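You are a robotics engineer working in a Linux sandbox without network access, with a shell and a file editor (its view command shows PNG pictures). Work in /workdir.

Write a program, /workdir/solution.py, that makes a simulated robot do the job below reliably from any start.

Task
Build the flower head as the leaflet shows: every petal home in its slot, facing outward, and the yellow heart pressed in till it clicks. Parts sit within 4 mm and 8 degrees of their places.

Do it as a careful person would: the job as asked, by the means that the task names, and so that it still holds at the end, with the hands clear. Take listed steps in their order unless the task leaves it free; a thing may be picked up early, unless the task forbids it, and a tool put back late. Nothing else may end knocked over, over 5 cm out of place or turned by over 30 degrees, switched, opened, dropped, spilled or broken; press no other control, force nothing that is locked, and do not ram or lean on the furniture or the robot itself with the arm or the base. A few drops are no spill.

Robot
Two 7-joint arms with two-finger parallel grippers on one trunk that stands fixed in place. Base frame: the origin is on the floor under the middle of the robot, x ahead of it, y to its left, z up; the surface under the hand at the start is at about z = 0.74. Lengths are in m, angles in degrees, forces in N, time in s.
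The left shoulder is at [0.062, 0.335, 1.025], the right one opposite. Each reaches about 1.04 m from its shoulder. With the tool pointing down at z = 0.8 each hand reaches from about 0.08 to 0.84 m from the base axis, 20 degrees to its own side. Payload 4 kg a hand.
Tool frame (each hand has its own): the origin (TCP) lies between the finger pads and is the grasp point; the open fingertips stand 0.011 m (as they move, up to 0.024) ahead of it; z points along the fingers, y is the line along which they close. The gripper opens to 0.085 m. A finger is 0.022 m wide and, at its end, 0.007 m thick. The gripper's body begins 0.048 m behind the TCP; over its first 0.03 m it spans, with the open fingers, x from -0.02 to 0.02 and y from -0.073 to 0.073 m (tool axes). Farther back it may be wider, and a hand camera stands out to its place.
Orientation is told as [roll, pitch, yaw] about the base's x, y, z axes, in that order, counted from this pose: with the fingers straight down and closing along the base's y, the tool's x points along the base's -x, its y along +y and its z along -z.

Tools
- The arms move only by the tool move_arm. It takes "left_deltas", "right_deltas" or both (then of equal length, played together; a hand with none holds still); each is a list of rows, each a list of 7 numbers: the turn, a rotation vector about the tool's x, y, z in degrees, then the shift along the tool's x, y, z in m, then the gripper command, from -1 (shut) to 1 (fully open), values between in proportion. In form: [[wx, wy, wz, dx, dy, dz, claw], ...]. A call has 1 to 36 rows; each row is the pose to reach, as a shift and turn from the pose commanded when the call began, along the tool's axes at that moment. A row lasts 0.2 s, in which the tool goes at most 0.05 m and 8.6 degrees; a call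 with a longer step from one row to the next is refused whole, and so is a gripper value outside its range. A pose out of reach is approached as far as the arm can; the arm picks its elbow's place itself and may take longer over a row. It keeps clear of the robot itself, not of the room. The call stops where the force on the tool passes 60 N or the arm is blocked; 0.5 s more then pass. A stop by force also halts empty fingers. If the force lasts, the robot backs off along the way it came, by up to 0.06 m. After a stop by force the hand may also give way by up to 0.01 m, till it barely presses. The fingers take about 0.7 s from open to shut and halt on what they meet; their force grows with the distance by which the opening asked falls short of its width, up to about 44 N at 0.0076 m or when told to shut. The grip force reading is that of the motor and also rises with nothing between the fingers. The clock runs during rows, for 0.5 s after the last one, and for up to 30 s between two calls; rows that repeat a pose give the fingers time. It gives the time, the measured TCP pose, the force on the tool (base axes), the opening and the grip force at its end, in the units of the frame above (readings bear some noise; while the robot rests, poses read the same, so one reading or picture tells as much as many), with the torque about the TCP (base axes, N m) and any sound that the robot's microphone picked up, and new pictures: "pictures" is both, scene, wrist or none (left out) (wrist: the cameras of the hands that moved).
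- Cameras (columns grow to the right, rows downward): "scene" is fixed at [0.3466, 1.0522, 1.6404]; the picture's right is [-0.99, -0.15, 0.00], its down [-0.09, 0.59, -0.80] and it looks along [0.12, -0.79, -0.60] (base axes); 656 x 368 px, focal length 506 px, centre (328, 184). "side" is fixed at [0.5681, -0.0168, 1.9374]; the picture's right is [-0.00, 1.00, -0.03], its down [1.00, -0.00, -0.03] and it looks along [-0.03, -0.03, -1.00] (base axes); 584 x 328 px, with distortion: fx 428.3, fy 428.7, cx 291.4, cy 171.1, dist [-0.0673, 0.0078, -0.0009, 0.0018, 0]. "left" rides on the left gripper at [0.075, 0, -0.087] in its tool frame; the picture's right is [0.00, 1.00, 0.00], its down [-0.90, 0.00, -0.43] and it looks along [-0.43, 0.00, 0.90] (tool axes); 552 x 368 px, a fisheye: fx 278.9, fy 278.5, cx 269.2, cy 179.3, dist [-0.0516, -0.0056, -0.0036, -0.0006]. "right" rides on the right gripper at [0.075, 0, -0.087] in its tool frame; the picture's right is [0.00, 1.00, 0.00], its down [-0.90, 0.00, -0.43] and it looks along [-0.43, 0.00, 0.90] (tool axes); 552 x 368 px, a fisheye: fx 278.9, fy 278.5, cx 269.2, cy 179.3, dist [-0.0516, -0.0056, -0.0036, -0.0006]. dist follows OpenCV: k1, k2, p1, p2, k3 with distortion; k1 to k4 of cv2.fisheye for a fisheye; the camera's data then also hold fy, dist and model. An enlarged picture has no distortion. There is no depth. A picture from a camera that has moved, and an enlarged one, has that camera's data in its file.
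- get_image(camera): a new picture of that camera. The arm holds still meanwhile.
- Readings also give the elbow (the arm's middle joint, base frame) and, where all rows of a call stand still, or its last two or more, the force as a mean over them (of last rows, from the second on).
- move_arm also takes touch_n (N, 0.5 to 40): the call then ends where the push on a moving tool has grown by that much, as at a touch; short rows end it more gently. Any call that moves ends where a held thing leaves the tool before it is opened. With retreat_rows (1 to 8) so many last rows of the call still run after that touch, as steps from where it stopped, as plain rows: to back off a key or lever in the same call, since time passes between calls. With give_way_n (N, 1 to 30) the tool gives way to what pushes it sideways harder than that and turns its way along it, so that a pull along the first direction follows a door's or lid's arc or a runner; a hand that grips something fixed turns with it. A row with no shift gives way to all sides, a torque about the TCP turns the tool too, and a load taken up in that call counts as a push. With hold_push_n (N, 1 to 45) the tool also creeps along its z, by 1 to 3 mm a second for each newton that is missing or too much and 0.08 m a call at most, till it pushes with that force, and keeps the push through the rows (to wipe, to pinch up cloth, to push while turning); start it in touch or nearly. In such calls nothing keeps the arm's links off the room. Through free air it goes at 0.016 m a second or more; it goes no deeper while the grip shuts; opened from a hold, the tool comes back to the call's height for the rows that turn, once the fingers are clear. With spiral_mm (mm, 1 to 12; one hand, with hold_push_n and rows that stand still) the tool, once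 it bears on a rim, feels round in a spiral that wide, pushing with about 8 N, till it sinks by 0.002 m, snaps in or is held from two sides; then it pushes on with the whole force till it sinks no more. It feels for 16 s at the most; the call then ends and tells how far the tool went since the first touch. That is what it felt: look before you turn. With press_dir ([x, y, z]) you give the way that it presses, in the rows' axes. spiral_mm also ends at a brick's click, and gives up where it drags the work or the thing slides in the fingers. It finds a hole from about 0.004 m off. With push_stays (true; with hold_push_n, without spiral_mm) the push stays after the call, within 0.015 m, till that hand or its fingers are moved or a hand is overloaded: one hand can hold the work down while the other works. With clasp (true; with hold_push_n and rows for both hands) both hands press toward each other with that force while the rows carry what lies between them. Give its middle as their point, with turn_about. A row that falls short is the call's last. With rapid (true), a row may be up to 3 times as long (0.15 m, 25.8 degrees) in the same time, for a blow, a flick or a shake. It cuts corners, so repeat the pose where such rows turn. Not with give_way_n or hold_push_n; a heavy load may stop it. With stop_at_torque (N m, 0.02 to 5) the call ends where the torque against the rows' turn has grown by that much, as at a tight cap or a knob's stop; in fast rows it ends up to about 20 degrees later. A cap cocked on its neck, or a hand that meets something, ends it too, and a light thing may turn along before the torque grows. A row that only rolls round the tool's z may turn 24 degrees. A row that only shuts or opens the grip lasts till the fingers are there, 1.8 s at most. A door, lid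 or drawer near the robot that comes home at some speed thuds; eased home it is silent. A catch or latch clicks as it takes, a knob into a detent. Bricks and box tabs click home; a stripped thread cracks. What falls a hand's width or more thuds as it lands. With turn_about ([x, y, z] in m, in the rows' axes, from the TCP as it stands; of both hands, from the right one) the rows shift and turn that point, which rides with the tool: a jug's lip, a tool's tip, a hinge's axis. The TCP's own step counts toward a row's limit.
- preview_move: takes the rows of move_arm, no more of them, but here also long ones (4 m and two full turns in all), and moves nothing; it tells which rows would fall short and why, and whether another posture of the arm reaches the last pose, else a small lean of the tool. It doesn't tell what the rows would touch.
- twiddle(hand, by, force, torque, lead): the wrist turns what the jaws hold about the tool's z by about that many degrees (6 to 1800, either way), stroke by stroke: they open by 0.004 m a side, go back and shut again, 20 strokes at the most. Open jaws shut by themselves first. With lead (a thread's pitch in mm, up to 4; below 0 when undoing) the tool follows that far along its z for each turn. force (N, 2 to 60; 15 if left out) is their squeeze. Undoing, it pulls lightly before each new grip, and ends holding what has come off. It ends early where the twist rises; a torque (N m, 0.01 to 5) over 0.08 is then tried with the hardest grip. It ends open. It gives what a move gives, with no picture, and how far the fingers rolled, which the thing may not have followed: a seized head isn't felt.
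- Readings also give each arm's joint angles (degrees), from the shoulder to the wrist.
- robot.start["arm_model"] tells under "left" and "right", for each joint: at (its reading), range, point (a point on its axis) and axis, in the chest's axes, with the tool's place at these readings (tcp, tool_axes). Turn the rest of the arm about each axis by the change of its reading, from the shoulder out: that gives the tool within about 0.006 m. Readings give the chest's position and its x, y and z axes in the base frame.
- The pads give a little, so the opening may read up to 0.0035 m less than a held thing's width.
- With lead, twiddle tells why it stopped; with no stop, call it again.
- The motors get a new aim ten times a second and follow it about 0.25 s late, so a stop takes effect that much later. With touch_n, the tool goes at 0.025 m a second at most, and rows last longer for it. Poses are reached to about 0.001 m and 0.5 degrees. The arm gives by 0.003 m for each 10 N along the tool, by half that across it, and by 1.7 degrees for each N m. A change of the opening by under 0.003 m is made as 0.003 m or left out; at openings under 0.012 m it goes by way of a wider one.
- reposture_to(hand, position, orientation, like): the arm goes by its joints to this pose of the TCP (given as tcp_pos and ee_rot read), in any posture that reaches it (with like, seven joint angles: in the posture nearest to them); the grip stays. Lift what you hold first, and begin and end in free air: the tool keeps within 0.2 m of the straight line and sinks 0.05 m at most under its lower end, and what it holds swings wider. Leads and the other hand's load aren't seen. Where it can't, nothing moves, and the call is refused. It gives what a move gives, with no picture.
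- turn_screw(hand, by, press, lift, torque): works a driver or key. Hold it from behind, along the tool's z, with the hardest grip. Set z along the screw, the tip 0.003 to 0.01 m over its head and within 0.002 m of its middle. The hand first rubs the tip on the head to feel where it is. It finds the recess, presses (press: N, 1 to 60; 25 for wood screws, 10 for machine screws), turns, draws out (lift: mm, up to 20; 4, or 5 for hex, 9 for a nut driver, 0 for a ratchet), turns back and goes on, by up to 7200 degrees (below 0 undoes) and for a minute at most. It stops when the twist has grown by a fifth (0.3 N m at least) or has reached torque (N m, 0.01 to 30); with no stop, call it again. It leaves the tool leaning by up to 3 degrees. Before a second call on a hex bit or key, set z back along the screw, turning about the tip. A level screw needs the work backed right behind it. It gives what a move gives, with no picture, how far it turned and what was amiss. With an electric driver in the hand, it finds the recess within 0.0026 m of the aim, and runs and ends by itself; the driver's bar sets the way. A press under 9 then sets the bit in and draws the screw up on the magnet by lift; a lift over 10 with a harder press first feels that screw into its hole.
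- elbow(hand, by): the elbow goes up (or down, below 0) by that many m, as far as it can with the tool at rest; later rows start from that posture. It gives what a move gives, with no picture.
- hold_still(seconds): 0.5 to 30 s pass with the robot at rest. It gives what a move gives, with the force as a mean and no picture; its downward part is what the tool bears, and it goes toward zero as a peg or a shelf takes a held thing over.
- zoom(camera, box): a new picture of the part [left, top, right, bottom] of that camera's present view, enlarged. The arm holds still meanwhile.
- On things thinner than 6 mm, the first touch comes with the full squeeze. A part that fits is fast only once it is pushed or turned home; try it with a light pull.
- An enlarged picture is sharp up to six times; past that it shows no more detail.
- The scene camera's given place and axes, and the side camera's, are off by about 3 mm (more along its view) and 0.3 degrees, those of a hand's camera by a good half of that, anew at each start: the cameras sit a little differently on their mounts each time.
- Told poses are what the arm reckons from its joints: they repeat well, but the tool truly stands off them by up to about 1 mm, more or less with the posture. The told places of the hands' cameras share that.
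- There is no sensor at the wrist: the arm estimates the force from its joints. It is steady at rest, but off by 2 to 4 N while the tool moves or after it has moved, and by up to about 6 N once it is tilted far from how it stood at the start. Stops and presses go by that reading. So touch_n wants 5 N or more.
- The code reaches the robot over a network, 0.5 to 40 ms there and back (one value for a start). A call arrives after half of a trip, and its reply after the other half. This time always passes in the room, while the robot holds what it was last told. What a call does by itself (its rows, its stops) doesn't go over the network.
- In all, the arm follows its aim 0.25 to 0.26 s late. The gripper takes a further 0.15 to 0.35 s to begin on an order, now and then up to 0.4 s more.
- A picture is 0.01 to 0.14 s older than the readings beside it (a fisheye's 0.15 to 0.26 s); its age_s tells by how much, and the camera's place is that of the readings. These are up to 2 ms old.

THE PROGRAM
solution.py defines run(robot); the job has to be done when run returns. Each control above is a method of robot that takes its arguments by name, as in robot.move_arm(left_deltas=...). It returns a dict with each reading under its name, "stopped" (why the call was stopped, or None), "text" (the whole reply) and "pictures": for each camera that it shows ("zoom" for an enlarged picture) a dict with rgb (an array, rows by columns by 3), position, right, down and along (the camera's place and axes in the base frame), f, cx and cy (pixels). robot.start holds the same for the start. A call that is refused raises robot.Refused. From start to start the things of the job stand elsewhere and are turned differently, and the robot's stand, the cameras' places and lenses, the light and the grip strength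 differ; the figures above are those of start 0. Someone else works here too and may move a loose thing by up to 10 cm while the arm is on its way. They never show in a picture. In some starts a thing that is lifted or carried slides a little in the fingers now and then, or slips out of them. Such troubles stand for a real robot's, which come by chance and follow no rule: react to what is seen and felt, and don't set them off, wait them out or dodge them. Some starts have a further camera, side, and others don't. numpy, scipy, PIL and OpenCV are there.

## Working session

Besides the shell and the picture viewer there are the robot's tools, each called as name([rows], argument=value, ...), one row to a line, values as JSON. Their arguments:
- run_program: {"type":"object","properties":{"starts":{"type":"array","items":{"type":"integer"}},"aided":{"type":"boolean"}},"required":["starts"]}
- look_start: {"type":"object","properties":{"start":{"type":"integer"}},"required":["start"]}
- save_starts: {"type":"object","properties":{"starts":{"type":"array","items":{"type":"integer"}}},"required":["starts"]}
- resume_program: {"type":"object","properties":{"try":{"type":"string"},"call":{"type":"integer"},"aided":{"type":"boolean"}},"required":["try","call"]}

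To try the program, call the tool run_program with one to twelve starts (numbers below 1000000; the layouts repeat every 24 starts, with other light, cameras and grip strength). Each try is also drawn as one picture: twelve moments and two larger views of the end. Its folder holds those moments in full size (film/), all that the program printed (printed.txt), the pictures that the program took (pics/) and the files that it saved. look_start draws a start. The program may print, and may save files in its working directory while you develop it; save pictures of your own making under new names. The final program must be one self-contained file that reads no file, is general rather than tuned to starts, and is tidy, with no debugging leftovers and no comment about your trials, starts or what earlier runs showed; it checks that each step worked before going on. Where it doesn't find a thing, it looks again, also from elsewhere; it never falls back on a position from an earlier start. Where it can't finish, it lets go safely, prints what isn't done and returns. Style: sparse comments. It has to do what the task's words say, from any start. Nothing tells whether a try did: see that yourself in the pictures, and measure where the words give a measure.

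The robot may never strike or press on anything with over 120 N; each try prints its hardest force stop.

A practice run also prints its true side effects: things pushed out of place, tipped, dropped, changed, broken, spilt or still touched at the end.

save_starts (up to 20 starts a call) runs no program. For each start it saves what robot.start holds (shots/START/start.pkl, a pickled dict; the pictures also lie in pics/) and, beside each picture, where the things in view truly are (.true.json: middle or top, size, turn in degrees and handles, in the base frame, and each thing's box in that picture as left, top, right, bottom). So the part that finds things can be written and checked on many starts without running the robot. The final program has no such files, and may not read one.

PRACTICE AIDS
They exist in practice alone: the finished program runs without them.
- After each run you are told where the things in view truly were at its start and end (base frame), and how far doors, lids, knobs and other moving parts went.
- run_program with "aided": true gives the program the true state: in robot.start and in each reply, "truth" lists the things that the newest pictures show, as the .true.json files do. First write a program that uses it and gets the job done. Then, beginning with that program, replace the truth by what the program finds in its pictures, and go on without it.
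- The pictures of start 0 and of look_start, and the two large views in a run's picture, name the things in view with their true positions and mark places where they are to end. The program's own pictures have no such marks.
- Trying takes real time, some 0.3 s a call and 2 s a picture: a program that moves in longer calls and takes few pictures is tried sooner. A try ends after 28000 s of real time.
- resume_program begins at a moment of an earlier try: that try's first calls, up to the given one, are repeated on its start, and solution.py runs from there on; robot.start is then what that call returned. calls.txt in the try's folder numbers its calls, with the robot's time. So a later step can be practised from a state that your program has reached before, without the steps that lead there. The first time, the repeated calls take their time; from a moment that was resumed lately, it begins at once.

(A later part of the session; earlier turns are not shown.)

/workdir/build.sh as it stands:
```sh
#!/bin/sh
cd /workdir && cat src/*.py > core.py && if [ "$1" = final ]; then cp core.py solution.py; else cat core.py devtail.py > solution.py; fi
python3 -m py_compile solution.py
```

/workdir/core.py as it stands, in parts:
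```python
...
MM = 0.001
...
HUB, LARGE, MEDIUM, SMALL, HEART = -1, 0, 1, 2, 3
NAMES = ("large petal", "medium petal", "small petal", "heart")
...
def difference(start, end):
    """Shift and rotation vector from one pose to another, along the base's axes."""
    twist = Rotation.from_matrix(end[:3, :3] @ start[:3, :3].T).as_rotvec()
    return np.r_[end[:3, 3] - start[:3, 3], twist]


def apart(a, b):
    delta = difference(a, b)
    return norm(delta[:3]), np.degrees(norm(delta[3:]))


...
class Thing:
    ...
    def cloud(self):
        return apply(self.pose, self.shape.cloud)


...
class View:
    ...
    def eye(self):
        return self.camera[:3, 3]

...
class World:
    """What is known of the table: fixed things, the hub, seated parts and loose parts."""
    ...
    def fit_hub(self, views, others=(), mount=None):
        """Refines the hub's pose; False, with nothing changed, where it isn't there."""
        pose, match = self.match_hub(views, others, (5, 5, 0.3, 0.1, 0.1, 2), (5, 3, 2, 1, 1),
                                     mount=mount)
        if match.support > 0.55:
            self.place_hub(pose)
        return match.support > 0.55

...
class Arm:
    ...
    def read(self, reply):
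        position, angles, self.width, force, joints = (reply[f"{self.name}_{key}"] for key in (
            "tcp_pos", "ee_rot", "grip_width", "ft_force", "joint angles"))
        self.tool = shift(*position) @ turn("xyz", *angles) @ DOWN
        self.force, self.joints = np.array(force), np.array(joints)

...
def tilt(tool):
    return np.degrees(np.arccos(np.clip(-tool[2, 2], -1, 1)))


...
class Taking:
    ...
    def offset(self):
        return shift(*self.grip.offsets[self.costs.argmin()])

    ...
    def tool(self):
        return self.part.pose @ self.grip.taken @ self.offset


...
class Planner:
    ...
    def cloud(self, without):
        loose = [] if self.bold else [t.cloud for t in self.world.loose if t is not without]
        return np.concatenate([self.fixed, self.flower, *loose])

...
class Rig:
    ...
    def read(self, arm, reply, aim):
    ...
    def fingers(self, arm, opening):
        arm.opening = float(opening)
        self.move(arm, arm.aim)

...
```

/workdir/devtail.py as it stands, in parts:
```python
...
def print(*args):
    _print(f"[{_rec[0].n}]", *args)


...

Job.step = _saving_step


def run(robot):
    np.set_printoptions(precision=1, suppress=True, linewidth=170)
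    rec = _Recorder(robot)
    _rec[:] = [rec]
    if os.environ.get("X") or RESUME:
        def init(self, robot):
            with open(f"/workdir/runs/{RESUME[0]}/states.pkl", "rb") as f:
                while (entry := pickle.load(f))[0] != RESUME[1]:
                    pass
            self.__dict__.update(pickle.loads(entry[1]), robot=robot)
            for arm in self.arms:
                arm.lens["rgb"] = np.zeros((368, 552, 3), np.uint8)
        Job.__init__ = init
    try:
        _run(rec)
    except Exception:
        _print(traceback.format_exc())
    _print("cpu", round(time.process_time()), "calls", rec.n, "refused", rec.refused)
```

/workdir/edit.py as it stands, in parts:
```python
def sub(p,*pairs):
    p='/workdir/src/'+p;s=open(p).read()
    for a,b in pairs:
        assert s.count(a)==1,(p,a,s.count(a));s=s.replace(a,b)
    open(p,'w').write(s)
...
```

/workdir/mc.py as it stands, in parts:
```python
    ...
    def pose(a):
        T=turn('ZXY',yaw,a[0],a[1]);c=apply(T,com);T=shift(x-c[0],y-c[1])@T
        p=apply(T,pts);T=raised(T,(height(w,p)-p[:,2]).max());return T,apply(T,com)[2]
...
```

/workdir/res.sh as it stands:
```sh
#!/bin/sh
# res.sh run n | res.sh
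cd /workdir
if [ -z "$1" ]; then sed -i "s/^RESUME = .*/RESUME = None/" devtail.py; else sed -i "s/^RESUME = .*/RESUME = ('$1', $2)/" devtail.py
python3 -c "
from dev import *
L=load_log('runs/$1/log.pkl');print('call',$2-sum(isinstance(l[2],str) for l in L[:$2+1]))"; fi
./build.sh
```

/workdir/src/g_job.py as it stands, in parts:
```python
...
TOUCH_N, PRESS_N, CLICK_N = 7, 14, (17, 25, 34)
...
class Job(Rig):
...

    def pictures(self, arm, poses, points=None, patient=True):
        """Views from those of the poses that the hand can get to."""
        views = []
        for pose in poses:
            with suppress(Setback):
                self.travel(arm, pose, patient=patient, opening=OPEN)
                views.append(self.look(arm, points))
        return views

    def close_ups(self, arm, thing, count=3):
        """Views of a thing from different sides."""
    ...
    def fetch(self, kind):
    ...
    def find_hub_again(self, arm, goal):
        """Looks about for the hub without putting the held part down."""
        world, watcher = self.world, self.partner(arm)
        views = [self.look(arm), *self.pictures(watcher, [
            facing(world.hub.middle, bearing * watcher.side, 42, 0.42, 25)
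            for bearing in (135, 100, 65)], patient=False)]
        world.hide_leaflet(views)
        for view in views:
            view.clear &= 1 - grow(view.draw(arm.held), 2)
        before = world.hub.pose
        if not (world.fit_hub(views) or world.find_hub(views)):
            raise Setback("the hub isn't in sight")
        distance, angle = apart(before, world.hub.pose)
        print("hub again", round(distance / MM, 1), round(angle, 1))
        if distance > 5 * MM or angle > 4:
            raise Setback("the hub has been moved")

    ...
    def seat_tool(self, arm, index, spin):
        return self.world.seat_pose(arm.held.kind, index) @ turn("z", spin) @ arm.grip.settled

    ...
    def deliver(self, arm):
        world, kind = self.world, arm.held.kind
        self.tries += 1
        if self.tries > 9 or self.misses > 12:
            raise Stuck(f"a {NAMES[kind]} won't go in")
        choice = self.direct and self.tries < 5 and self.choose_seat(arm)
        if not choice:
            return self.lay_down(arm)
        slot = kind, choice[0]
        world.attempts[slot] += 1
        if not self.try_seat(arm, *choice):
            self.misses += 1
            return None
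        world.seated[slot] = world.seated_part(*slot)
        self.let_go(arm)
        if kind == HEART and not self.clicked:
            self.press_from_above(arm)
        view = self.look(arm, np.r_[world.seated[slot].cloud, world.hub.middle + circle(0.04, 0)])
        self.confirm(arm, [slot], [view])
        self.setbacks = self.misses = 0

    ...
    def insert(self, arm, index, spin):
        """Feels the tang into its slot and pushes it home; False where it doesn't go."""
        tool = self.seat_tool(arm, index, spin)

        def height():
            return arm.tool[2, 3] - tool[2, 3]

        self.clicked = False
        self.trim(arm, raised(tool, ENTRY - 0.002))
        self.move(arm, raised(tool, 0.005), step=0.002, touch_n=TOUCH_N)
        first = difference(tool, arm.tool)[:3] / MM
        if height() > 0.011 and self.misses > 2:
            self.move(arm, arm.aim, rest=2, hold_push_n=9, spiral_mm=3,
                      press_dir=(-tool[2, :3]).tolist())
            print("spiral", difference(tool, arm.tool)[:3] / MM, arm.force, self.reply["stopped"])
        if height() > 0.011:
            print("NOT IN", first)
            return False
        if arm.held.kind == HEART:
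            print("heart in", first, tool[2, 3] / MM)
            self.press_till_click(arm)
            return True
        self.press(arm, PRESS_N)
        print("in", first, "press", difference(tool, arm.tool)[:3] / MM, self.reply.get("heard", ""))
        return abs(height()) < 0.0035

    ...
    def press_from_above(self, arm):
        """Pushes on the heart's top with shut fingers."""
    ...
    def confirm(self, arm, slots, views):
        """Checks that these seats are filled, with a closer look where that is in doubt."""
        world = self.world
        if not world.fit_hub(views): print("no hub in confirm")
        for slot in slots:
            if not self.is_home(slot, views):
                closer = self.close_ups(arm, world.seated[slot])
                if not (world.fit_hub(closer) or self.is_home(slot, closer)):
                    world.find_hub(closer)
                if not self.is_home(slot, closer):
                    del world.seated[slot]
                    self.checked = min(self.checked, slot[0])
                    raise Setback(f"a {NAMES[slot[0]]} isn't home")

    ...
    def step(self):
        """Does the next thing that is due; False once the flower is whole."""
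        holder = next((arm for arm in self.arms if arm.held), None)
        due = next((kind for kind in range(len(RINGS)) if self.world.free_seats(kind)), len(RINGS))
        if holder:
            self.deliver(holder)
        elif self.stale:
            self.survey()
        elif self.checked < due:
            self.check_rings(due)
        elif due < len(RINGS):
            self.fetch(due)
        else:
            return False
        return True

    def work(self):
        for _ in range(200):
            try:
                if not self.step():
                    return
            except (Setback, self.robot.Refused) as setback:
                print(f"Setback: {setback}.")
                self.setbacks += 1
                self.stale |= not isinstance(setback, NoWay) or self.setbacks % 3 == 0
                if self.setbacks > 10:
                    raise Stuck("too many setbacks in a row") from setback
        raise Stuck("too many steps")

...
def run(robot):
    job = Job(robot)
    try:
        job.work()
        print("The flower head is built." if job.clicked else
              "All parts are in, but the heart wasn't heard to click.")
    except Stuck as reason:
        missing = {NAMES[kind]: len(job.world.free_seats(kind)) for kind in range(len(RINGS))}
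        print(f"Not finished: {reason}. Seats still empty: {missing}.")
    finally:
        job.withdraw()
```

```bash
cd /workdir; python3 - <<'E'
import re
p='/workdir/src/g_job.py';s=open(p).read()
keep=('Setback: {setback}','Not finished','The flower head is built')
out=[]
for l in s.split('\n'):
    if ('print(' in l and not any(k in l for k in keep)) or l.strip().startswith('first = difference'):
        if 'no hub in confirm' in l: out.append('        world.fit_hub(views)')
        else: print('DROP',l[:100])
        continue
    out.append(l)
open(p,'w').write('\n'.join(out))
s=open('/workdir/devtail.py').read()
s=s.replace('''Job.step = _saving_step
''','''Job.step = _saving_step


def _delta(a, b):
    return (difference(np.eye(4), inv(a) @ b) * np.repeat([1000, 57.3], 3)).round(1)


def _wrap(name, before=None, after=None, cls=Job):
    plain = getattr(cls, name)

    def wrapped(self, *args, **kw):
        note = before and before(self, *args)
        result = plain(self, *args, **kw)
        if after:
            after(self, result, note, *args)
        return result
    setattr(cls, name, wrapped)


_fits = []
_fit, _fit_part = fit, World.fit_part


def fit(*args, **kw):
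    _fits[:] = _fits[-3:] + [_fit(*args, **kw)]
    return _fits[-1]


_wrap("fit_part", None, lambda s, r, n, thing, *a: setattr(World, "last", (round(r, 2), thing.pose)), World)
_wrap("survey", None, lambda s, *a: print("found", dict(Counter(t.kind for t in s.world.loose)), [(t.kind, (t.pose[:3, 3] * 1000).round().tolist(), Rotation.from_matrix(t.pose[:3, :3]).as_euler("ZXY", degrees=True).round().tolist()) for t in s.world.loose if not t.sunk]))
_wrap("approach", lambda s, p: print("PICK", p.arm.name, NAMES[p.part.kind], p.part.sunk, p.grip.hold, p.grip.lean, p.grip.skew, round(tilt(p.tool)), p.offset[:3, 3] / MM, round(p.cost, 1), p.direct))
_wrap("find_hub_again", lambda s, *a: print("hub again"))
_wrap("inspect", lambda s, arm, *a: arm.grip.settled, lambda s, r, was, arm, *a: print("hover", r, round(_fits[-1].support, 2), _fits[-1].count, _delta(inv(was), inv(arm.grip.settled))))
_wrap("look_down", None, lambda s, r, *a: r or print("look_down FAILED"))
_wrap("insert", None, lambda s, r, n, arm, *a: print("in" if r else "NOT IN", difference(s.seat_tool(arm, *a), arm.tool)[:3] / MM))
_wrap("press", None, lambda s, r, n, arm, force: force > PRESS_N and print("press", force, s.clicked))
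_wrap("press_from_above", lambda *a: print("FROM ABOVE"))
_wrap("is_home", None, lambda s, r, n, slot, views: (not r or World.last[0] < 0.6 - 0.15 * (slot[0] == HEART) or apart(s.world.seated[slot].pose, World.last[1])[0] > 2 * MM) and print("   home?", r, slot, len(views), World.last[0], _delta(s.world.seated[slot].pose, World.last[1])))
_wrap("lay_down", None, lambda s, *a: print("laid"))
''')
open('/workdir/devtail.py','w').write(s)
E
./build.sh; cat > brief.sh <<'E'
#!/bin/sh
for r in "$@"; do echo "== $r"; grep -v -E "hover True (0.9|1.0|0.8|0.7)|True block (-10|0) 0|\] in \[[ -]*[01]\.[0-9 ]* [ -]*[01]\.[0-9 ]* [ -]*0\.[0-9 ]*\]|False (block|head) (-10|0|10|20|30|40) [04] .* True|laid|press 17|press 25 True|False (block|head) [0-9]* [048] .* [0-9]\.[0-9] False" runs/$r/printed.txt | cut -c1-${W:-190}; done
E
sed -n '/def insert/,/def is_home/p' src/g_job.py; awk 'length>100{print FILENAME": "FNR": "length}' src/*.py
```

```text
DROP         print("found", Counter(t.kind for t in world.loose), [(t.kind, (t.middle * 1000).round().tol
DROP         print("PICK", plan.arm.name, NAMES[plan.part.kind], plan.part.sunk, plan.grip.hold, plan.gri
DROP         print("hub again", round(distance / MM, 1), round(angle, 1))
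DROP         print("hover", slop, round(best_support - 0.03, 2), match.count, best and (difference(np.eye
DROP         if near is None: print("NEAR FAILED")
DROP         first = difference(tool, arm.tool)[:3] / MM
DROP             print("spiral", difference(tool, arm.tool)[:3] / MM, arm.force, self.reply["stopped"])
DROP             print("NOT IN", first)
DROP             print("heart in", first, tool[2, 3] / MM)
DROP         print("in", first, "press", difference(tool, arm.tool)[:3] / MM, self.reply.get("heard", "")
DROP         if force > PRESS_N: print("press", force, arm.tool[2, 3] / MM, self.reply.get("heard", ""), 
DROP         if score < 0.8 or apart(seen.pose, thing.pose)[0] > 2 * MM: print("   ", slot, len(views), r
DROP         print("laid", (difference(np.eye(4), inv(rest) @ found.pose) * np.repeat([1000, 57.3], 3)).r
    def insert(self, arm, index, spin):
        """Feels the tang into its slot and pushes it home; False where it doesn't go."""
        tool = self.seat_tool(arm, index, spin)

        def height():
            return arm.tool[2, 3] - tool[2, 3]

        self.clicked = False
        self.trim(arm, raised(tool, ENTRY - 0.002))
        self.move(arm, raised(tool, 0.005), step=0.002, touch_n=TOUCH_N)
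        if height() > 0.011 and self.misses > 2:
            self.move(arm, arm.aim, rest=2, hold_push_n=9, spiral_mm=3,
                      press_dir=(-tool[2, :3]).tolist())
        if height() > 0.011:
            return False
        if arm.held.kind == HEART:
            self.press_till_click(arm)
            return True
        self.press(arm, PRESS_N)
        return abs(height()) < 0.0035

    def press(self, arm, force):
        self.move(arm, raised(arm.aim, -0.008 - force * 0.8 * MM), step=0.002, touch_n=force)

    def press_till_click(self, arm):
        for force in CLICK_N:
            if not self.clicked:
                self.press(arm, force)

    def press_from_above(self, arm):
        """Pushes on the heart's top with shut fingers."""
        x, y, z = self.world.seated[HEART, 0].cloud.T
        tool = upright(x.mean(), y.mean(), z.max() + FINGERTIP + 0.012)
        self.travel(arm, raised(tool, 0.03), tool)
        self.fingers(arm, 0)
        self.move(arm, raised(tool, -0.015), step=0.003, touch_n=TOUCH_N)
        self.press_till_click(arm)
        self.glide(arm, raised(tool, 0.05), step=0.02)

    def is_home(self, slot, views):
src/a_shapes.py: 196: 101
src/c_world.py: 126: 101
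src/d_arms.py: 12: 101
src/d_arms.py: 96: 101
src/d_arms.py: 146: 101
src/d_arms.py: 162: 101
src/e_plans.py: 183: 101
src/e_plans.py: 348: 105
src/e_plans.py: 361: 101
src/e_plans.py: 371: 101
src/g_job.py: 67: 102
```

```bash
cd /workdir; python3 - <<'E'
from edit import *
sub('g_job.py',('''        if kind == HEART and not self.clicked:
            self.press_from_above(arm)
''',''),
('''    def press_from_above(self, arm):
        """Pushes on the heart's top with shut fingers."""
        x, y, z = self.world.seated[HEART, 0].cloud.T
''','''    def press_from_above(self):
        """Pushes on the heart's top with shut fingers."""
        self.world.attempts["presses"] += 1
        self.checked = HEART
        arm, (x, y, z) = self.nearest_arm(), self.world.seated[HEART, 0].cloud.T
'''),
('''        world = self.world
        arm = min(self.arms, key=lambda each: norm(each.tool[:3, 3] - world.hub.middle))
        self.confirm(arm, list(world.seated), self.close_ups(arm, world.hub))
''','''        arm = self.nearest_arm()
        self.confirm(arm, list(self.world.seated), self.close_ups(arm, self.world.hub))
'''),
('''    def pictures(self, arm''','''    def nearest_arm(self):
        return min(self.arms, key=lambda arm: norm(arm.tool[:3, 3] - self.world.hub.middle))

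    def pictures(self, arm'''),
('''            self.fetch(due)
''','''            self.fetch(due)
        elif not self.clicked and self.world.attempts["presses"] < 2:
            self.press_from_above()
'''))
E
cp devtail.py v/devtail_plain.py; cat >> devtail.py <<'E'
_ptc = Job.press_till_click
Job.press_till_click = lambda s, arm: None if arm.held else _ptc(s, arm)
E
./res.sh 021_start11 637
```

```text
call 635
```

```bash
cd /workdir; tail -30 devtail.py; cat res.sh; ls; wc -l src/*.py
```

```text
_wrap("find_hub_again", lambda s, *a: print("hub again"))
_wrap("inspect", lambda s, arm, *a: arm.grip.settled, lambda s, r, was, arm, *a: print("hover", r, round(_fits[-1].support, 2), _fits[-1].count, _delta(inv(was), inv(arm.grip.settled))))
_wrap("look_down", None, lambda s, r, *a: r or print("look_down FAILED"))
_wrap("insert", None, lambda s, r, n, arm, *a: print("in" if r else "NOT IN", difference(s.seat_tool(arm, *a), arm.tool)[:3] / MM))
_wrap("press", None, lambda s, r, n, arm, force: force > PRESS_N and print("press", force, s.clicked))
_wrap("press_from_above", lambda *a: print("FROM ABOVE"))
_wrap("is_home", None, lambda s, r, n, slot, views: (not r or World.last[0] < 0.6 - 0.15 * (slot[0] == HEART) or apart(s.world.seated[slot].pose, World.last[1])[0] > 2 * MM) and print("   home?", r, slot, len(views), World.last[0], _delta(s.world.seated[slot].pose, World.last[1])))
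_wrap("lay_down", None, lambda s, *a: print("laid"))


def run(robot):
    np.set_printoptions(precision=1, suppress=True, linewidth=170)
    rec = _Recorder(robot)
    _rec[:] = [rec]
    if os.environ.get("X") or RESUME:
        def init(self, robot):
            with open(f"/workdir/runs/{RESUME[0]}/states.pkl", "rb") as f:
                while (entry := pickle.load(f))[0] != RESUME[1]:
                    pass
            self.__dict__.update(pickle.loads(entry[1]), robot=robot)
            for arm in self.arms:
                arm.lens["rgb"] = np.zeros((368, 552, 3), np.uint8)
        Job.__init__ = init
    try:
        _run(rec)
    except Exception:
        _print(traceback.format_exc())
    _print("cpu", round(time.process_time()), "calls", rec.n, "refused", rec.refused)
_ptc = Job.press_till_click
Job.press_till_click = lambda s, arm: None if arm.held else _ptc(s, arm)
#!/bin/sh
# res.sh run n | res.sh
cd /workdir
if [ -z "$1" ]; then sed -i "s/^RESUME = .*/RESUME = None/" devtail.py; else sed -i "s/^RESUME = .*/RESUME = ('$1', $2)/" devtail.py
python3 -c "
from dev import *
L=load_log('runs/$1/log.pkl');print('call',$2-sum(isinstance(l[2],str) for l in L[:$2+1]))"; fi
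./build.sh
__pycache__
big_tri.npy
brief.sh
build.sh
cal0.npy
core.py
dev.py
devtail.py
diag.py
e1.py
e2.py
e3.py
edit.py
ends.py
fitheart.py
fithub.py
fithub2.py
fitpet.py
fitpet2.py
grip0.py
kin0.py
lib0.py
mc.py
med_tri.npy
model_big.pkl
model_med.pkl
model_sm.pkl
mont.py
pics
pics.py
res.sh
runs
shots
showlog.py
showsurvey.py
sm_tri.npy
solution.py
src
start0
t1.py
t10.py
t11.py
t12.py
t13.py
t14.py
t15.py
t16.py
t17.py
t18.py
t19.py
t2.py
t20.py
t21.py
t22.py
t23.py
t24.py
t3.py
t4.py
t5.py
t6.py
t7.py
t8.py
t9.py
tr.py
tri.py
v
vis0.py
   287 src/a_shapes.py
   270 src/b_vision.py
   400 src/c_world.py
   166 src/d_arms.py
   389 src/e_plans.py
   167 src/f_rig.py
   438 src/g_job.py
  2117 total
```

resume_program(try="021_start11", call=635)

```text
start 11: the program ran to its end; ended at 1446 s after 56 calls; force stops 0; side effects: none; picture: runs/022_start11/film.png
truly, at the start (base frame, m): flower hub middle [0.418, 0.061, 0.792], turned -82.0 degrees; large flower petal middle [0.387, 0.448, 0.748], turned -19.0 degrees; large flower petal middle [0.51, 0.381, 0.774], turned -90.0 degrees; large flower petal middle [0.623, 0.381, 0.774], turned -90.0 degrees; large flower petal middle [0.397, 0.287, 0.774], turned -90.0 degrees; large flower petal middle [0.51, 0.287, 0.774], turned -90.0 degrees; large flower petal middle [0.623, 0.287, 0.774], turned -90.0 degrees; large flower petal middle [0.623, 0.193, 0.774], turned -90.0 degrees; medium flower petal middle [0.535, -0.21, 0.783], turned -90.0 degrees; medium flower petal middle [0.535, -0.299, 0.783], turned -90.0 degrees; medium flower petal middle [0.535, -0.388, 0.783], turned -90.0 degrees; medium flower petal middle [0.635, -0.21, 0.783], turned -90.0 degrees; medium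 flower petal middle [0.635, -0.299, 0.783], turned -90.0 degrees; medium flower petal middle [0.635, -0.388, 0.783], turned -90.0 degrees; small flower petal middle [0.371, -0.07, 0.751], turned 75.0 degrees; small flower petal middle [0.481, -0.242, 0.755], turned -48.0 degrees
truly, at the end (base frame, m): flower hub middle [0.418, 0.061, 0.792], turned -82.0 degrees; large flower petal middle [0.426, 0.157, 0.833], turned 86.0 degrees; large flower petal middle [0.453, -0.03, 0.833], turned -69.0 degrees; large flower petal middle [0.511, 0.032, 0.833], turned -17.0 degrees; large flower petal middle [0.499, 0.115, 0.833], turned 34.0 degrees; large flower petal middle [0.37, -0.023, 0.833], turned -120.0 degrees; large flower petal middle [0.322, 0.047, 0.833], turned -172.0 degrees; large flower petal middle [0.348, 0.127, 0.833], turned 137.0 degrees; medium flower petal middle [0.487, 0.034, 0.849], turned -22.0 degrees; medium flower petal middle [0.476, 0.106, 0.849], turned 38.0 degrees; medium flower petal middle [0.429, -0.012, 0.849], turned -82.0 degrees; medium flower petal middle [0.361, 0.015, 0.849], turned -142.0 degrees; medium flower petal middle [0.35, 0.088, 0.849], turned 158.0 degrees; medium flower petal middle [0.407, 0.133, 0.849], turned 98.0 degrees; small flower petal middle [0.451, 0.093, 0.861], turned 44.0 degrees; small flower petal middle [0.398, 0.102, 0.861], turned 116.0 degrees
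[0] PICK left heart False head 20 0 60 [ 0.   0.  -1.5] 1.6 True
[19] hover True 0.97 163.0 [ 0.3  0.4 -1.3  0.2 -0.4  7. ]
[23] in [-0.2 -0.3  5.1]
[36]    home? True (3, 0) 3 0.55 [  0.    0.1   2.2   0.2   0.4 -43.1]
[36] FROM ABOVE
[41] press 17 True
[52] The flower head is built.
cpu 4 calls 56 refused 0
```

```bash
cd /workdir; cp v/devtail_plain.py devtail.py; ./res.sh; tail -5 devtail.py; cat src/g_job.py
```

```text
    try:
        _run(rec)
    except Exception:
        _print(traceback.format_exc())
    _print("cpu", round(time.process_time()), "calls", rec.n, "refused", rec.refused)
# ---------------------------------------------------------------- the job

OUTLOOKS = ((-0.10, 0.08, 35), (0.03, 0.12, 38), (0.06, 0.36, 32), (-0.04, 0.48, 28),
            (-0.17, 0.42, 30), (-0.17, 0.22, 32))  # from the board's middle, and the lean
ENTRY, SHOW_HEIGHTS = 0.021, (0.13, 0.105, HOVER)
SLIDES = ((0, 0), (6, 2), (3, 12), (3, -12))  # of a held part: mm down, degrees about the pads
TOUCH_N, PRESS_N, CLICK_N = 7, 14, (17, 25, 34)
HOME_MM, HOME_DEGREES = 3, 6.5


class Stuck(Exception):
    """There is no way left to go on."""


class Job(Rig):
    def __init__(self, robot):
        super().__init__(robot)
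        self.surveys = self.setbacks = self.doubts = self.tries = self.misses = 0
        self.stale, self.calibrated, self.direct = True, False, True
        self.checked, self.failures = 0, []

    def planner(self, bold=False):
        return Planner(self.world, self.arms, self.failures, bold)

    def nearest_arm(self):
        return min(self.arms, key=lambda arm: norm(arm.tool[:3, 3] - self.world.hub.middle))

    def pictures(self, arm, poses, points=None, patient=True):
        """Views from those of the poses that the hand can get to."""
        views = []
        for pose in poses:
            with suppress(Setback):
                self.travel(arm, pose, patient=patient, opening=OPEN)
                views.append(self.look(arm, points))
        return views

    def close_ups(self, arm, thing, count=3):
        """Views of a thing from different sides."""
        spread = 0.08 if thing.kind == HUB else 0.05
        points = np.concatenate([thing.cloud + spread * way for way in (*np.eye(3), *-np.eye(3))])
        views = []
        for hand, bearing in product((arm, self.partner(arm)), (0, 90, 180, 135, 45, -60)):
            if len(views) < count:
                pose = facing(thing.middle, (bearing + 9 * self.setbacks) * hand.side, 58, 0.32, 22)
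                views += self.pictures(hand, [pose], points)
        return views

    def survey_views(self):
        """Pictures from over the whole table, from a little elsewhere each time."""
        views, n = [], self.surveys
        self.surveys += 1
        if not n:
            views = [self.view(arm, arm.lens) for arm in self.arms]
        board = find_board(views) if views else self.world.board
        middle = (np.mean(AREA_X), 0) if board is None else board[:2, 3]
        for arm in self.arms:
            self.park(self.partner(arm))
            views += self.pictures(arm, [
                upright(middle[0] + x + 0.02 * np.sin(2 * n),
                        middle[1] + (y + 0.04 * np.sin(3 * n)) * arm.side, 1.06, lean,
                        20 * np.sin(1.3 * n)) for x, y, lean in OUTLOOKS])
        return views

    def calibrate(self, views):
        """Finds from the hub how each hand's camera sits on its mount."""
        hub = self.world.hub
        for arm in self.arms[::-1]:
            own = [view for view in views if view.mount is arm.mount and view.sees(hub.middle)]
            own += self.pictures(arm, [facing(hub.middle, 165 * arm.side, 76, 0.27, 12,
                                              spin * arm.side) for spin in (75, 170, 265)], hub.cloud)
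            self.world.fit_hub(own, mount=arm.mount)
        self.calibrated = True

    def survey(self):
        world, views = self.world, self.survey_views()
        if world.hub is None:
            world.board = find_board(views)
        if world.board is None:
            raise Setback("the board isn't in sight")
        if world.leaflet is None:
            world.leaflet = find_leaflet(views, world.board)
        world.hide_leaflet(views)
        if not (world.hub and world.fit_hub(best_views(views, world.hub.middle))
                or world.find_hub(views)):
            raise Setback("the hub isn't in sight")
        if not self.calibrated:
            self.calibrate(views)
        world.find_parts(views)
        self.stale = not world.all_found() and self.surveys == 1

    def fetch(self, kind):
        plan = self.planner().next_plan(kind)
        if plan is None and self.doubts > 1:
            plan = self.planner(bold=True).next_plan(kind)
        if plan is None:
            self.doubts += 1
            if self.doubts > 4:
                raise Stuck(f"no {NAMES[kind]} that can be taken is in sight")
            raise Setback(f"no {NAMES[kind]} to take")
        self.failures.append(plan)
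        way_in = self.approach(plan)
        if plan.push is not None:
            return self.push(plan)
        self.pick(plan, way_in)
        self.failures.pop()
        self.direct, self.tries, self.doubts = plan.direct, 0, 0

    def approach(self, plan):
        """Brings the hand close to the part and measures its pose anew from there."""
        arm, part, grip, world = plan.arm, plan.part, plan.grip, self.world
        way_in = [moved(plan.tool, step) for step in plan.way_in]
        cloud = self.planner().cloud(None)
        roomy = min(gaps(pose, OPEN, cloud)[0] for pose in way_in) > 0.006
        self.travel(arm, way_in[0], plan.tool, moved(plan.tool, plan.way_out[2]),
                    opening=OPEN if roomy else max(0.06, plan.opening))
        self.glide(arm, *way_in[1:], rest=1)
        seen = replace(part)
        score = world.fit_part(seen, [self.look(arm, part.cloud)], world.others(part),
                               (6, 4, 3, 2, 1, 1), (4, 4, 1, 3, 3, 4))
        if score > 0.45 and norm(seen.middle - part.middle) < 0.009:
            part.pose = seen.pose
        elif self.planner().setbacks(arm, part, grip) < 5:
            self.glide(arm, *way_in[1::-1])
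            raise Setback(f"the {NAMES[part.kind]} isn't where it was")
        return way_in

    def push(self, plan):
        arm, tool = plan.arm, plan.tool
        self.world.attempts["pushes"] += 1
        self.stale = True
        self.fingers(arm, 0)
        self.trim(arm, backed(tool, 0.04))
        self.move(arm, tool, step=0.005, touch_n=TOUCH_N)
        self.move(arm, moved(arm.aim, plan.push), step=0.004, touch_n=TOUCH_N)
        clear = moved(arm.aim, -0.004 * unit(plan.push))
        away = backed(clear, LOOK_BACK)
        self.glide(arm, clear, away, at_least(away, CARRY_Z), step=0.02)

    def pick(self, plan, way_in):
        arm, part, grip, tool = plan.arm, plan.part, plan.grip, plan.tool
        self.fingers(arm, plan.opening)
        self.trim(arm, backed(tool, 0.04))
        touched = self.move(arm, tool, step=0.005, touch_n=TOUCH_N + 2)
        if not touched or apart(arm.tool, tool)[0] < 4 * MM:
            self.fingers(arm, grip.width - 2 * MM if part.sunk and grip.skew else 0)
        if abs(arm.width - grip.width) > HOLDS[grip.hold][1] * MM:
            self.fingers(arm, plan.opening)
            self.move(arm, *way_in[::-1])
            raise Setback(f"the {NAMES[part.kind]} wasn't gripped")
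        self.world.loose.remove(part)
        arm.held, arm.grip = part, grip.fixed(grip.settled @ plan.offset)
        part.sunk, start = False, arm.aim
        self.move(arm, moved(start, plan.way_out[0]), step=0.006)
        arm.opening = 0
        self.glide(arm, *(moved(start, step) for step in plan.way_out[1:]), step=0.02)

    def posts(self, arm, goal):
        """Places from which the other hand sees what this one holds, best those from its side."""
        watcher, part = self.partner(arm), arm.held
        target = np.r_[self.world.hub.middle[:2], round(part.pose[2, 3], 2)]
        lowered = arm.body(arm.nearest(goal, arm.joints))
        found = []
        for elevation, bearing in product((12, 26), (100, 135, 65)):
            post = facing(target, bearing * watcher.side, elevation, 0.35, 36)
            joints = watcher.reach(post)[1]
            if joints is not None and ball_gap(watcher.body(joints), lowered) > 0.025:
                sight = unit(part.pose[:3, 3] - (post @ CAMERA)[:3, 3])
                end_on = abs(sight @ part.pose[:3, 0]) * (part.kind < HEART)
                moves = apart(post, watcher.aim)[0] > 0.02
                found.append((end_on ** 2 + elevation / 25 + 0.3 * moves, post))
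        posts = [post for _, post in sorted(found, key=lambda entry: entry[0])]
        first = self.misses % 3
        return posts[first:] + posts[:first]

    def watch(self, arm, goal):
        """A view by the other hand of the held part and the hub under it."""
        watcher = self.partner(arm)
        points = np.r_[arm.held.cloud + 0.01 * UP, self.world.hub.middle + circle(0.06, 0)]
        for post in self.posts(arm, goal):
            if apart(post, watcher.aim)[0] < 0.02 and watcher.opening == OPEN:
                return self.look(watcher, points)
            for view in self.pictures(watcher, [post], points, patient=False):
                return view
        return None

    def register(self, view, part):
        """Brings the other hand's view in line with the hub; tells how far it may be off (mm)."""
        pose, match = self.world.match_hub([view], [part], (2, 2, 2, 0.05, 0.05, 0.3), (3, 2, 1, 1),
                                           slop=0.01)
        if match.support < 0.6 or match.count < 25:
            return 1.5
        view.told = moved(view.told, self.world.hub.pose[:3, 3] - pose[:3, 3])
        return 0.4

    def look_down(self, arm, index):
        """A view of the held part and the hub, whose place it corrects; None if that has gone."""
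        part, world = arm.held, self.world
        part.pose = arm.tool @ inv(arm.grip.settled)
        around = [apply(world.seat_pose(*slot), circle(0.035, 0, 8))
                  for slot in ((part.kind, index), (HEART, 0))]
        view = self.look(arm, np.concatenate([part.cloud, *around]))
        return view if world.fit_hub([view], [part]) else None

    def find_hub_again(self, arm, goal):
        """Looks about for the hub without putting the held part down."""
        world, watcher = self.world, self.partner(arm)
        views = [self.look(arm), *self.pictures(watcher, [
            facing(world.hub.middle, bearing * watcher.side, 42, 0.42, 25)
            for bearing in (135, 100, 65)], patient=False)]
        world.hide_leaflet(views)
        for view in views:
            view.clear &= 1 - grow(view.draw(arm.held), 2)
        before = world.hub.pose
        if not (world.fit_hub(views) or world.find_hub(views)):
            raise Setback("the hub isn't in sight")
        distance, angle = apart(before, world.hub.pose)
        if distance > 5 * MM or angle > 4:
            raise Setback("the hub has been moved")

    def inspect(self, arm, index, goal):
        """Measures the hub's place and how the part sits in the fingers; False if it can't."""
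        part, own = arm.held, self.look_down(arm, index)
        if own is None:
            self.find_hub_again(arm, goal)
            own = self.look(arm, part.cloud)
        side = self.watch(arm, goal)
        views, slop = ([own, side], (0.3, self.register(side, part))) if side else ([own], 0.3)
        best, best_support = None, 0.65 - 0.05 * self.misses
        leeway = (5, 2, 5, 12, 15, 12) if part.kind == HEART else (5, 0.3, 5, 0.7, 15, 0.7)
        for slide, pitch in SLIDES:
            seen = replace(part, held=True, pose=raised(part.pose, -slide * MM) @ turn("y", pitch))
            match = fit(seen, views, self.world.things, leeway, (8, 6, 4, 3, 2, 1, 1),
                        arm.tool[:3, :3], slop)
            if match.support > best_support and match.count > 20:
                best, best_support = seen, match.support + 0.03
            if best_support > 0.93:
                break
        if best:
            arm.grip = arm.grip.fixed(inv(best.pose) @ arm.tool)
        return best is not None or self.misses > 5

    def seat_tool(self, arm, index, spin):
        return self.world.seat_pose(arm.held.kind, index) @ turn("z", spin) @ arm.grip.settled

    def choose_seat(self, arm):
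        _, index, spin = self.planner().best_seat(arm, arm.held, arm.grip, np.zeros(1))
        return None if index is None else (index, spin)

    def deliver(self, arm):
        world, kind = self.world, arm.held.kind
        self.tries += 1
        if self.tries > 9 or self.misses > 12:
            raise Stuck(f"a {NAMES[kind]} won't go in")
        choice = self.direct and self.tries < 5 and self.choose_seat(arm)
        if not choice:
            return self.lay_down(arm)
        slot = kind, choice[0]
        world.attempts[slot] += 1
        if not self.try_seat(arm, *choice):
            self.misses += 1
            return None
        world.seated[slot] = world.seated_part(*slot)
        self.let_go(arm)
        view = self.look(arm, np.r_[world.seated[slot].cloud, world.hub.middle + circle(0.04, 0)])
        self.confirm(arm, [slot], [view])
        self.setbacks = self.misses = 0

    def try_seat(self, arm, index, spin):
        tool = self.seat_tool(arm, index, spin)
        height = next((h for h in SHOW_HEIGHTS if arm.reach(raised(tool, h), tool)[0] < 5), HOVER)
        self.travel(arm, raised(tool, height), tool)
        if not self.inspect(arm, index, tool):
            self.direct = self.tries < 2
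            return False
        tool, planner = self.seat_tool(arm, index, spin), self.planner()
        if planner.placing_costs(arm, arm.grip, tool @ inv(arm.grip.settled),
                                 planner.cloud(None))[0] == np.inf:
            return False
        self.glide(arm, raised(tool, height - 0.02), raised(tool, ENTRY), step=0.025, rest=1)
        near = self.look_down(arm, index)
        if (near or self.misses) and self.insert(arm, index, spin):
            return True
        self.glide(arm, raised(arm.aim, 0.02), raised(arm.aim, 0.05), step=0.01)
        return False

    def insert(self, arm, index, spin):
        """Feels the tang into its slot and pushes it home; False where it doesn't go."""
        tool = self.seat_tool(arm, index, spin)

        def height():
            return arm.tool[2, 3] - tool[2, 3]

        self.clicked = False
        self.trim(arm, raised(tool, ENTRY - 0.002))
        self.move(arm, raised(tool, 0.005), step=0.002, touch_n=TOUCH_N)
        if height() > 0.011 and self.misses > 2:
            self.move(arm, arm.aim, rest=2, hold_push_n=9, spiral_mm=3,
                      press_dir=(-tool[2, :3]).tolist())
        if height() > 0.011:
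            return False
        if arm.held.kind == HEART:
            self.press_till_click(arm)
            return True
        self.press(arm, PRESS_N)
        return abs(height()) < 0.0035

    def press(self, arm, force):
        self.move(arm, raised(arm.aim, -0.008 - force * 0.8 * MM), step=0.002, touch_n=force)

    def press_till_click(self, arm):
        for force in CLICK_N:
            if not self.clicked:
                self.press(arm, force)

    def press_from_above(self):
        """Pushes on the heart's top with shut fingers."""
        self.world.attempts["presses"] += 1
        self.checked = HEART
        arm, (x, y, z) = self.nearest_arm(), self.world.seated[HEART, 0].cloud.T
        tool = upright(x.mean(), y.mean(), z.max() + FINGERTIP + 0.012)
        self.travel(arm, raised(tool, 0.03), tool)
        self.fingers(arm, 0)
        self.move(arm, raised(tool, -0.015), step=0.003, touch_n=TOUCH_N)
        self.press_till_click(arm)
        self.glide(arm, raised(tool, 0.05), step=0.02)

    def is_home(self, slot, views):
        world, thing = self.world, self.world.seated[slot]
        seen, play = replace(thing), 1 if thing.kind == HEART else 5
        score = world.fit_part(seen, views, world.others(thing), (4, 3, 2, 1),
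                               (3, 3, 3, play, play, 4))
        distance, angle = apart(seen.pose, thing.pose)
        return (score > 0.35 and distance < HOME_MM * MM
                and (angle < HOME_DEGREES or thing.kind == HEART))

    def confirm(self, arm, slots, views):
        """Checks that these seats are filled, with a closer look where that is in doubt."""
        world = self.world
        world.fit_hub(views)
        for slot in slots:
            if not self.is_home(slot, views):
                closer = self.close_ups(arm, world.seated[slot])
                if not (world.fit_hub(closer) or self.is_home(slot, closer)):
                    world.find_hub(closer)
                if not self.is_home(slot, closer):
                    del world.seated[slot]
                    self.checked = min(self.checked, slot[0])
                    raise Setback(f"a {NAMES[slot[0]]} isn't home")

    def check_rings(self, count):
        """Looks the flower over once a ring is full."""
        arm = self.nearest_arm()
        self.confirm(arm, list(self.world.seated), self.close_ups(arm, self.world.hub))
        self.checked = count

    def let_go(self, arm):
        arm.held = None
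        self.fingers(arm, arm.grip.release)
        away = backed(arm.aim, 0.03)
        self.glide(arm, away, raised(away, 0.06), step=0.015)
        self.fingers(arm, OPEN)

    def lay_down(self, arm):
        part, world = arm.held, self.world
        _, pose, rest = self.planner().best_spot(arm, part, arm.grip, np.zeros(1))
        if pose is None:
            raise Setback(f"no room to lay the {NAMES[part.kind]} down")
        tool = pose @ arm.grip.settled
        world.attempts[area(rest)] += 1
        self.travel(arm, raised(tool, HOVER), tool)
        world.attempts[area(rest)] -= 1
        self.glide(arm, raised(tool, 0.02), step=0.02)
        self.move(arm, tool, step=0.003, touch_n=TOUCH_N)
        self.let_go(arm)
        part.pose = rest
        found = world.identify(self.close_ups(arm, part), part.middle, [part.kind], world.things)
        if found is None:
            raise Setback(f"the {NAMES[part.kind]} isn't where it was laid")
        found.cleared = True
        world.loose.append(found)

    def step(self):
        """Does the next thing that is due; False once the flower is whole."""
        holder = next((arm for arm in self.arms if arm.held), None)
        due = next((kind for kind in range(len(RINGS)) if self.world.free_seats(kind)), len(RINGS))
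        if holder:
            self.deliver(holder)
        elif self.stale:
            self.survey()
        elif self.checked < due:
            self.check_rings(due)
        elif due < len(RINGS):
            self.fetch(due)
        elif not self.clicked and self.world.attempts["presses"] < 2:
            self.press_from_above()
        else:
            return False
        return True

    def work(self):
        for _ in range(200):
            try:
                if not self.step():
                    return
            except (Setback, self.robot.Refused) as setback:
                print(f"Setback: {setback}.")
                self.setbacks += 1
                self.stale |= not isinstance(setback, NoWay) or self.setbacks % 3 == 0
                if self.setbacks > 10:
                    raise Stuck("too many setbacks in a row") from setback
        raise Stuck("too many steps")

    def withdraw(self):
        """Puts down what is still held and takes the hands out of the way."""
        for arm in self.arms:
            with suppress(Setback, self.robot.Refused):
                if arm.held:
                    self.lay_down(arm)
            with suppress(Setback, self.robot.Refused):
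                if arm.held:
                    self.move(arm, raised(arm.aim, BOARD_Z - arm.aim[2, 3]), step=0.005, touch_n=5)
                    self.let_go(arm)
        for arm in self.arms * 2:
            with suppress(Setback, self.robot.Refused):
                self.park(arm)


def run(robot):
    job = Job(robot)
    try:
        job.work()
        print("The flower head is built." if job.clicked else
              "All parts are in, but the heart wasn't heard to click.")
    except Stuck as reason:
        missing = {NAMES[kind]: len(job.world.free_seats(kind)) for kind in range(len(RINGS))}
        print(f"Not finished: {reason}. Seats still empty: {missing}.")
    finally:
        job.withdraw()
```

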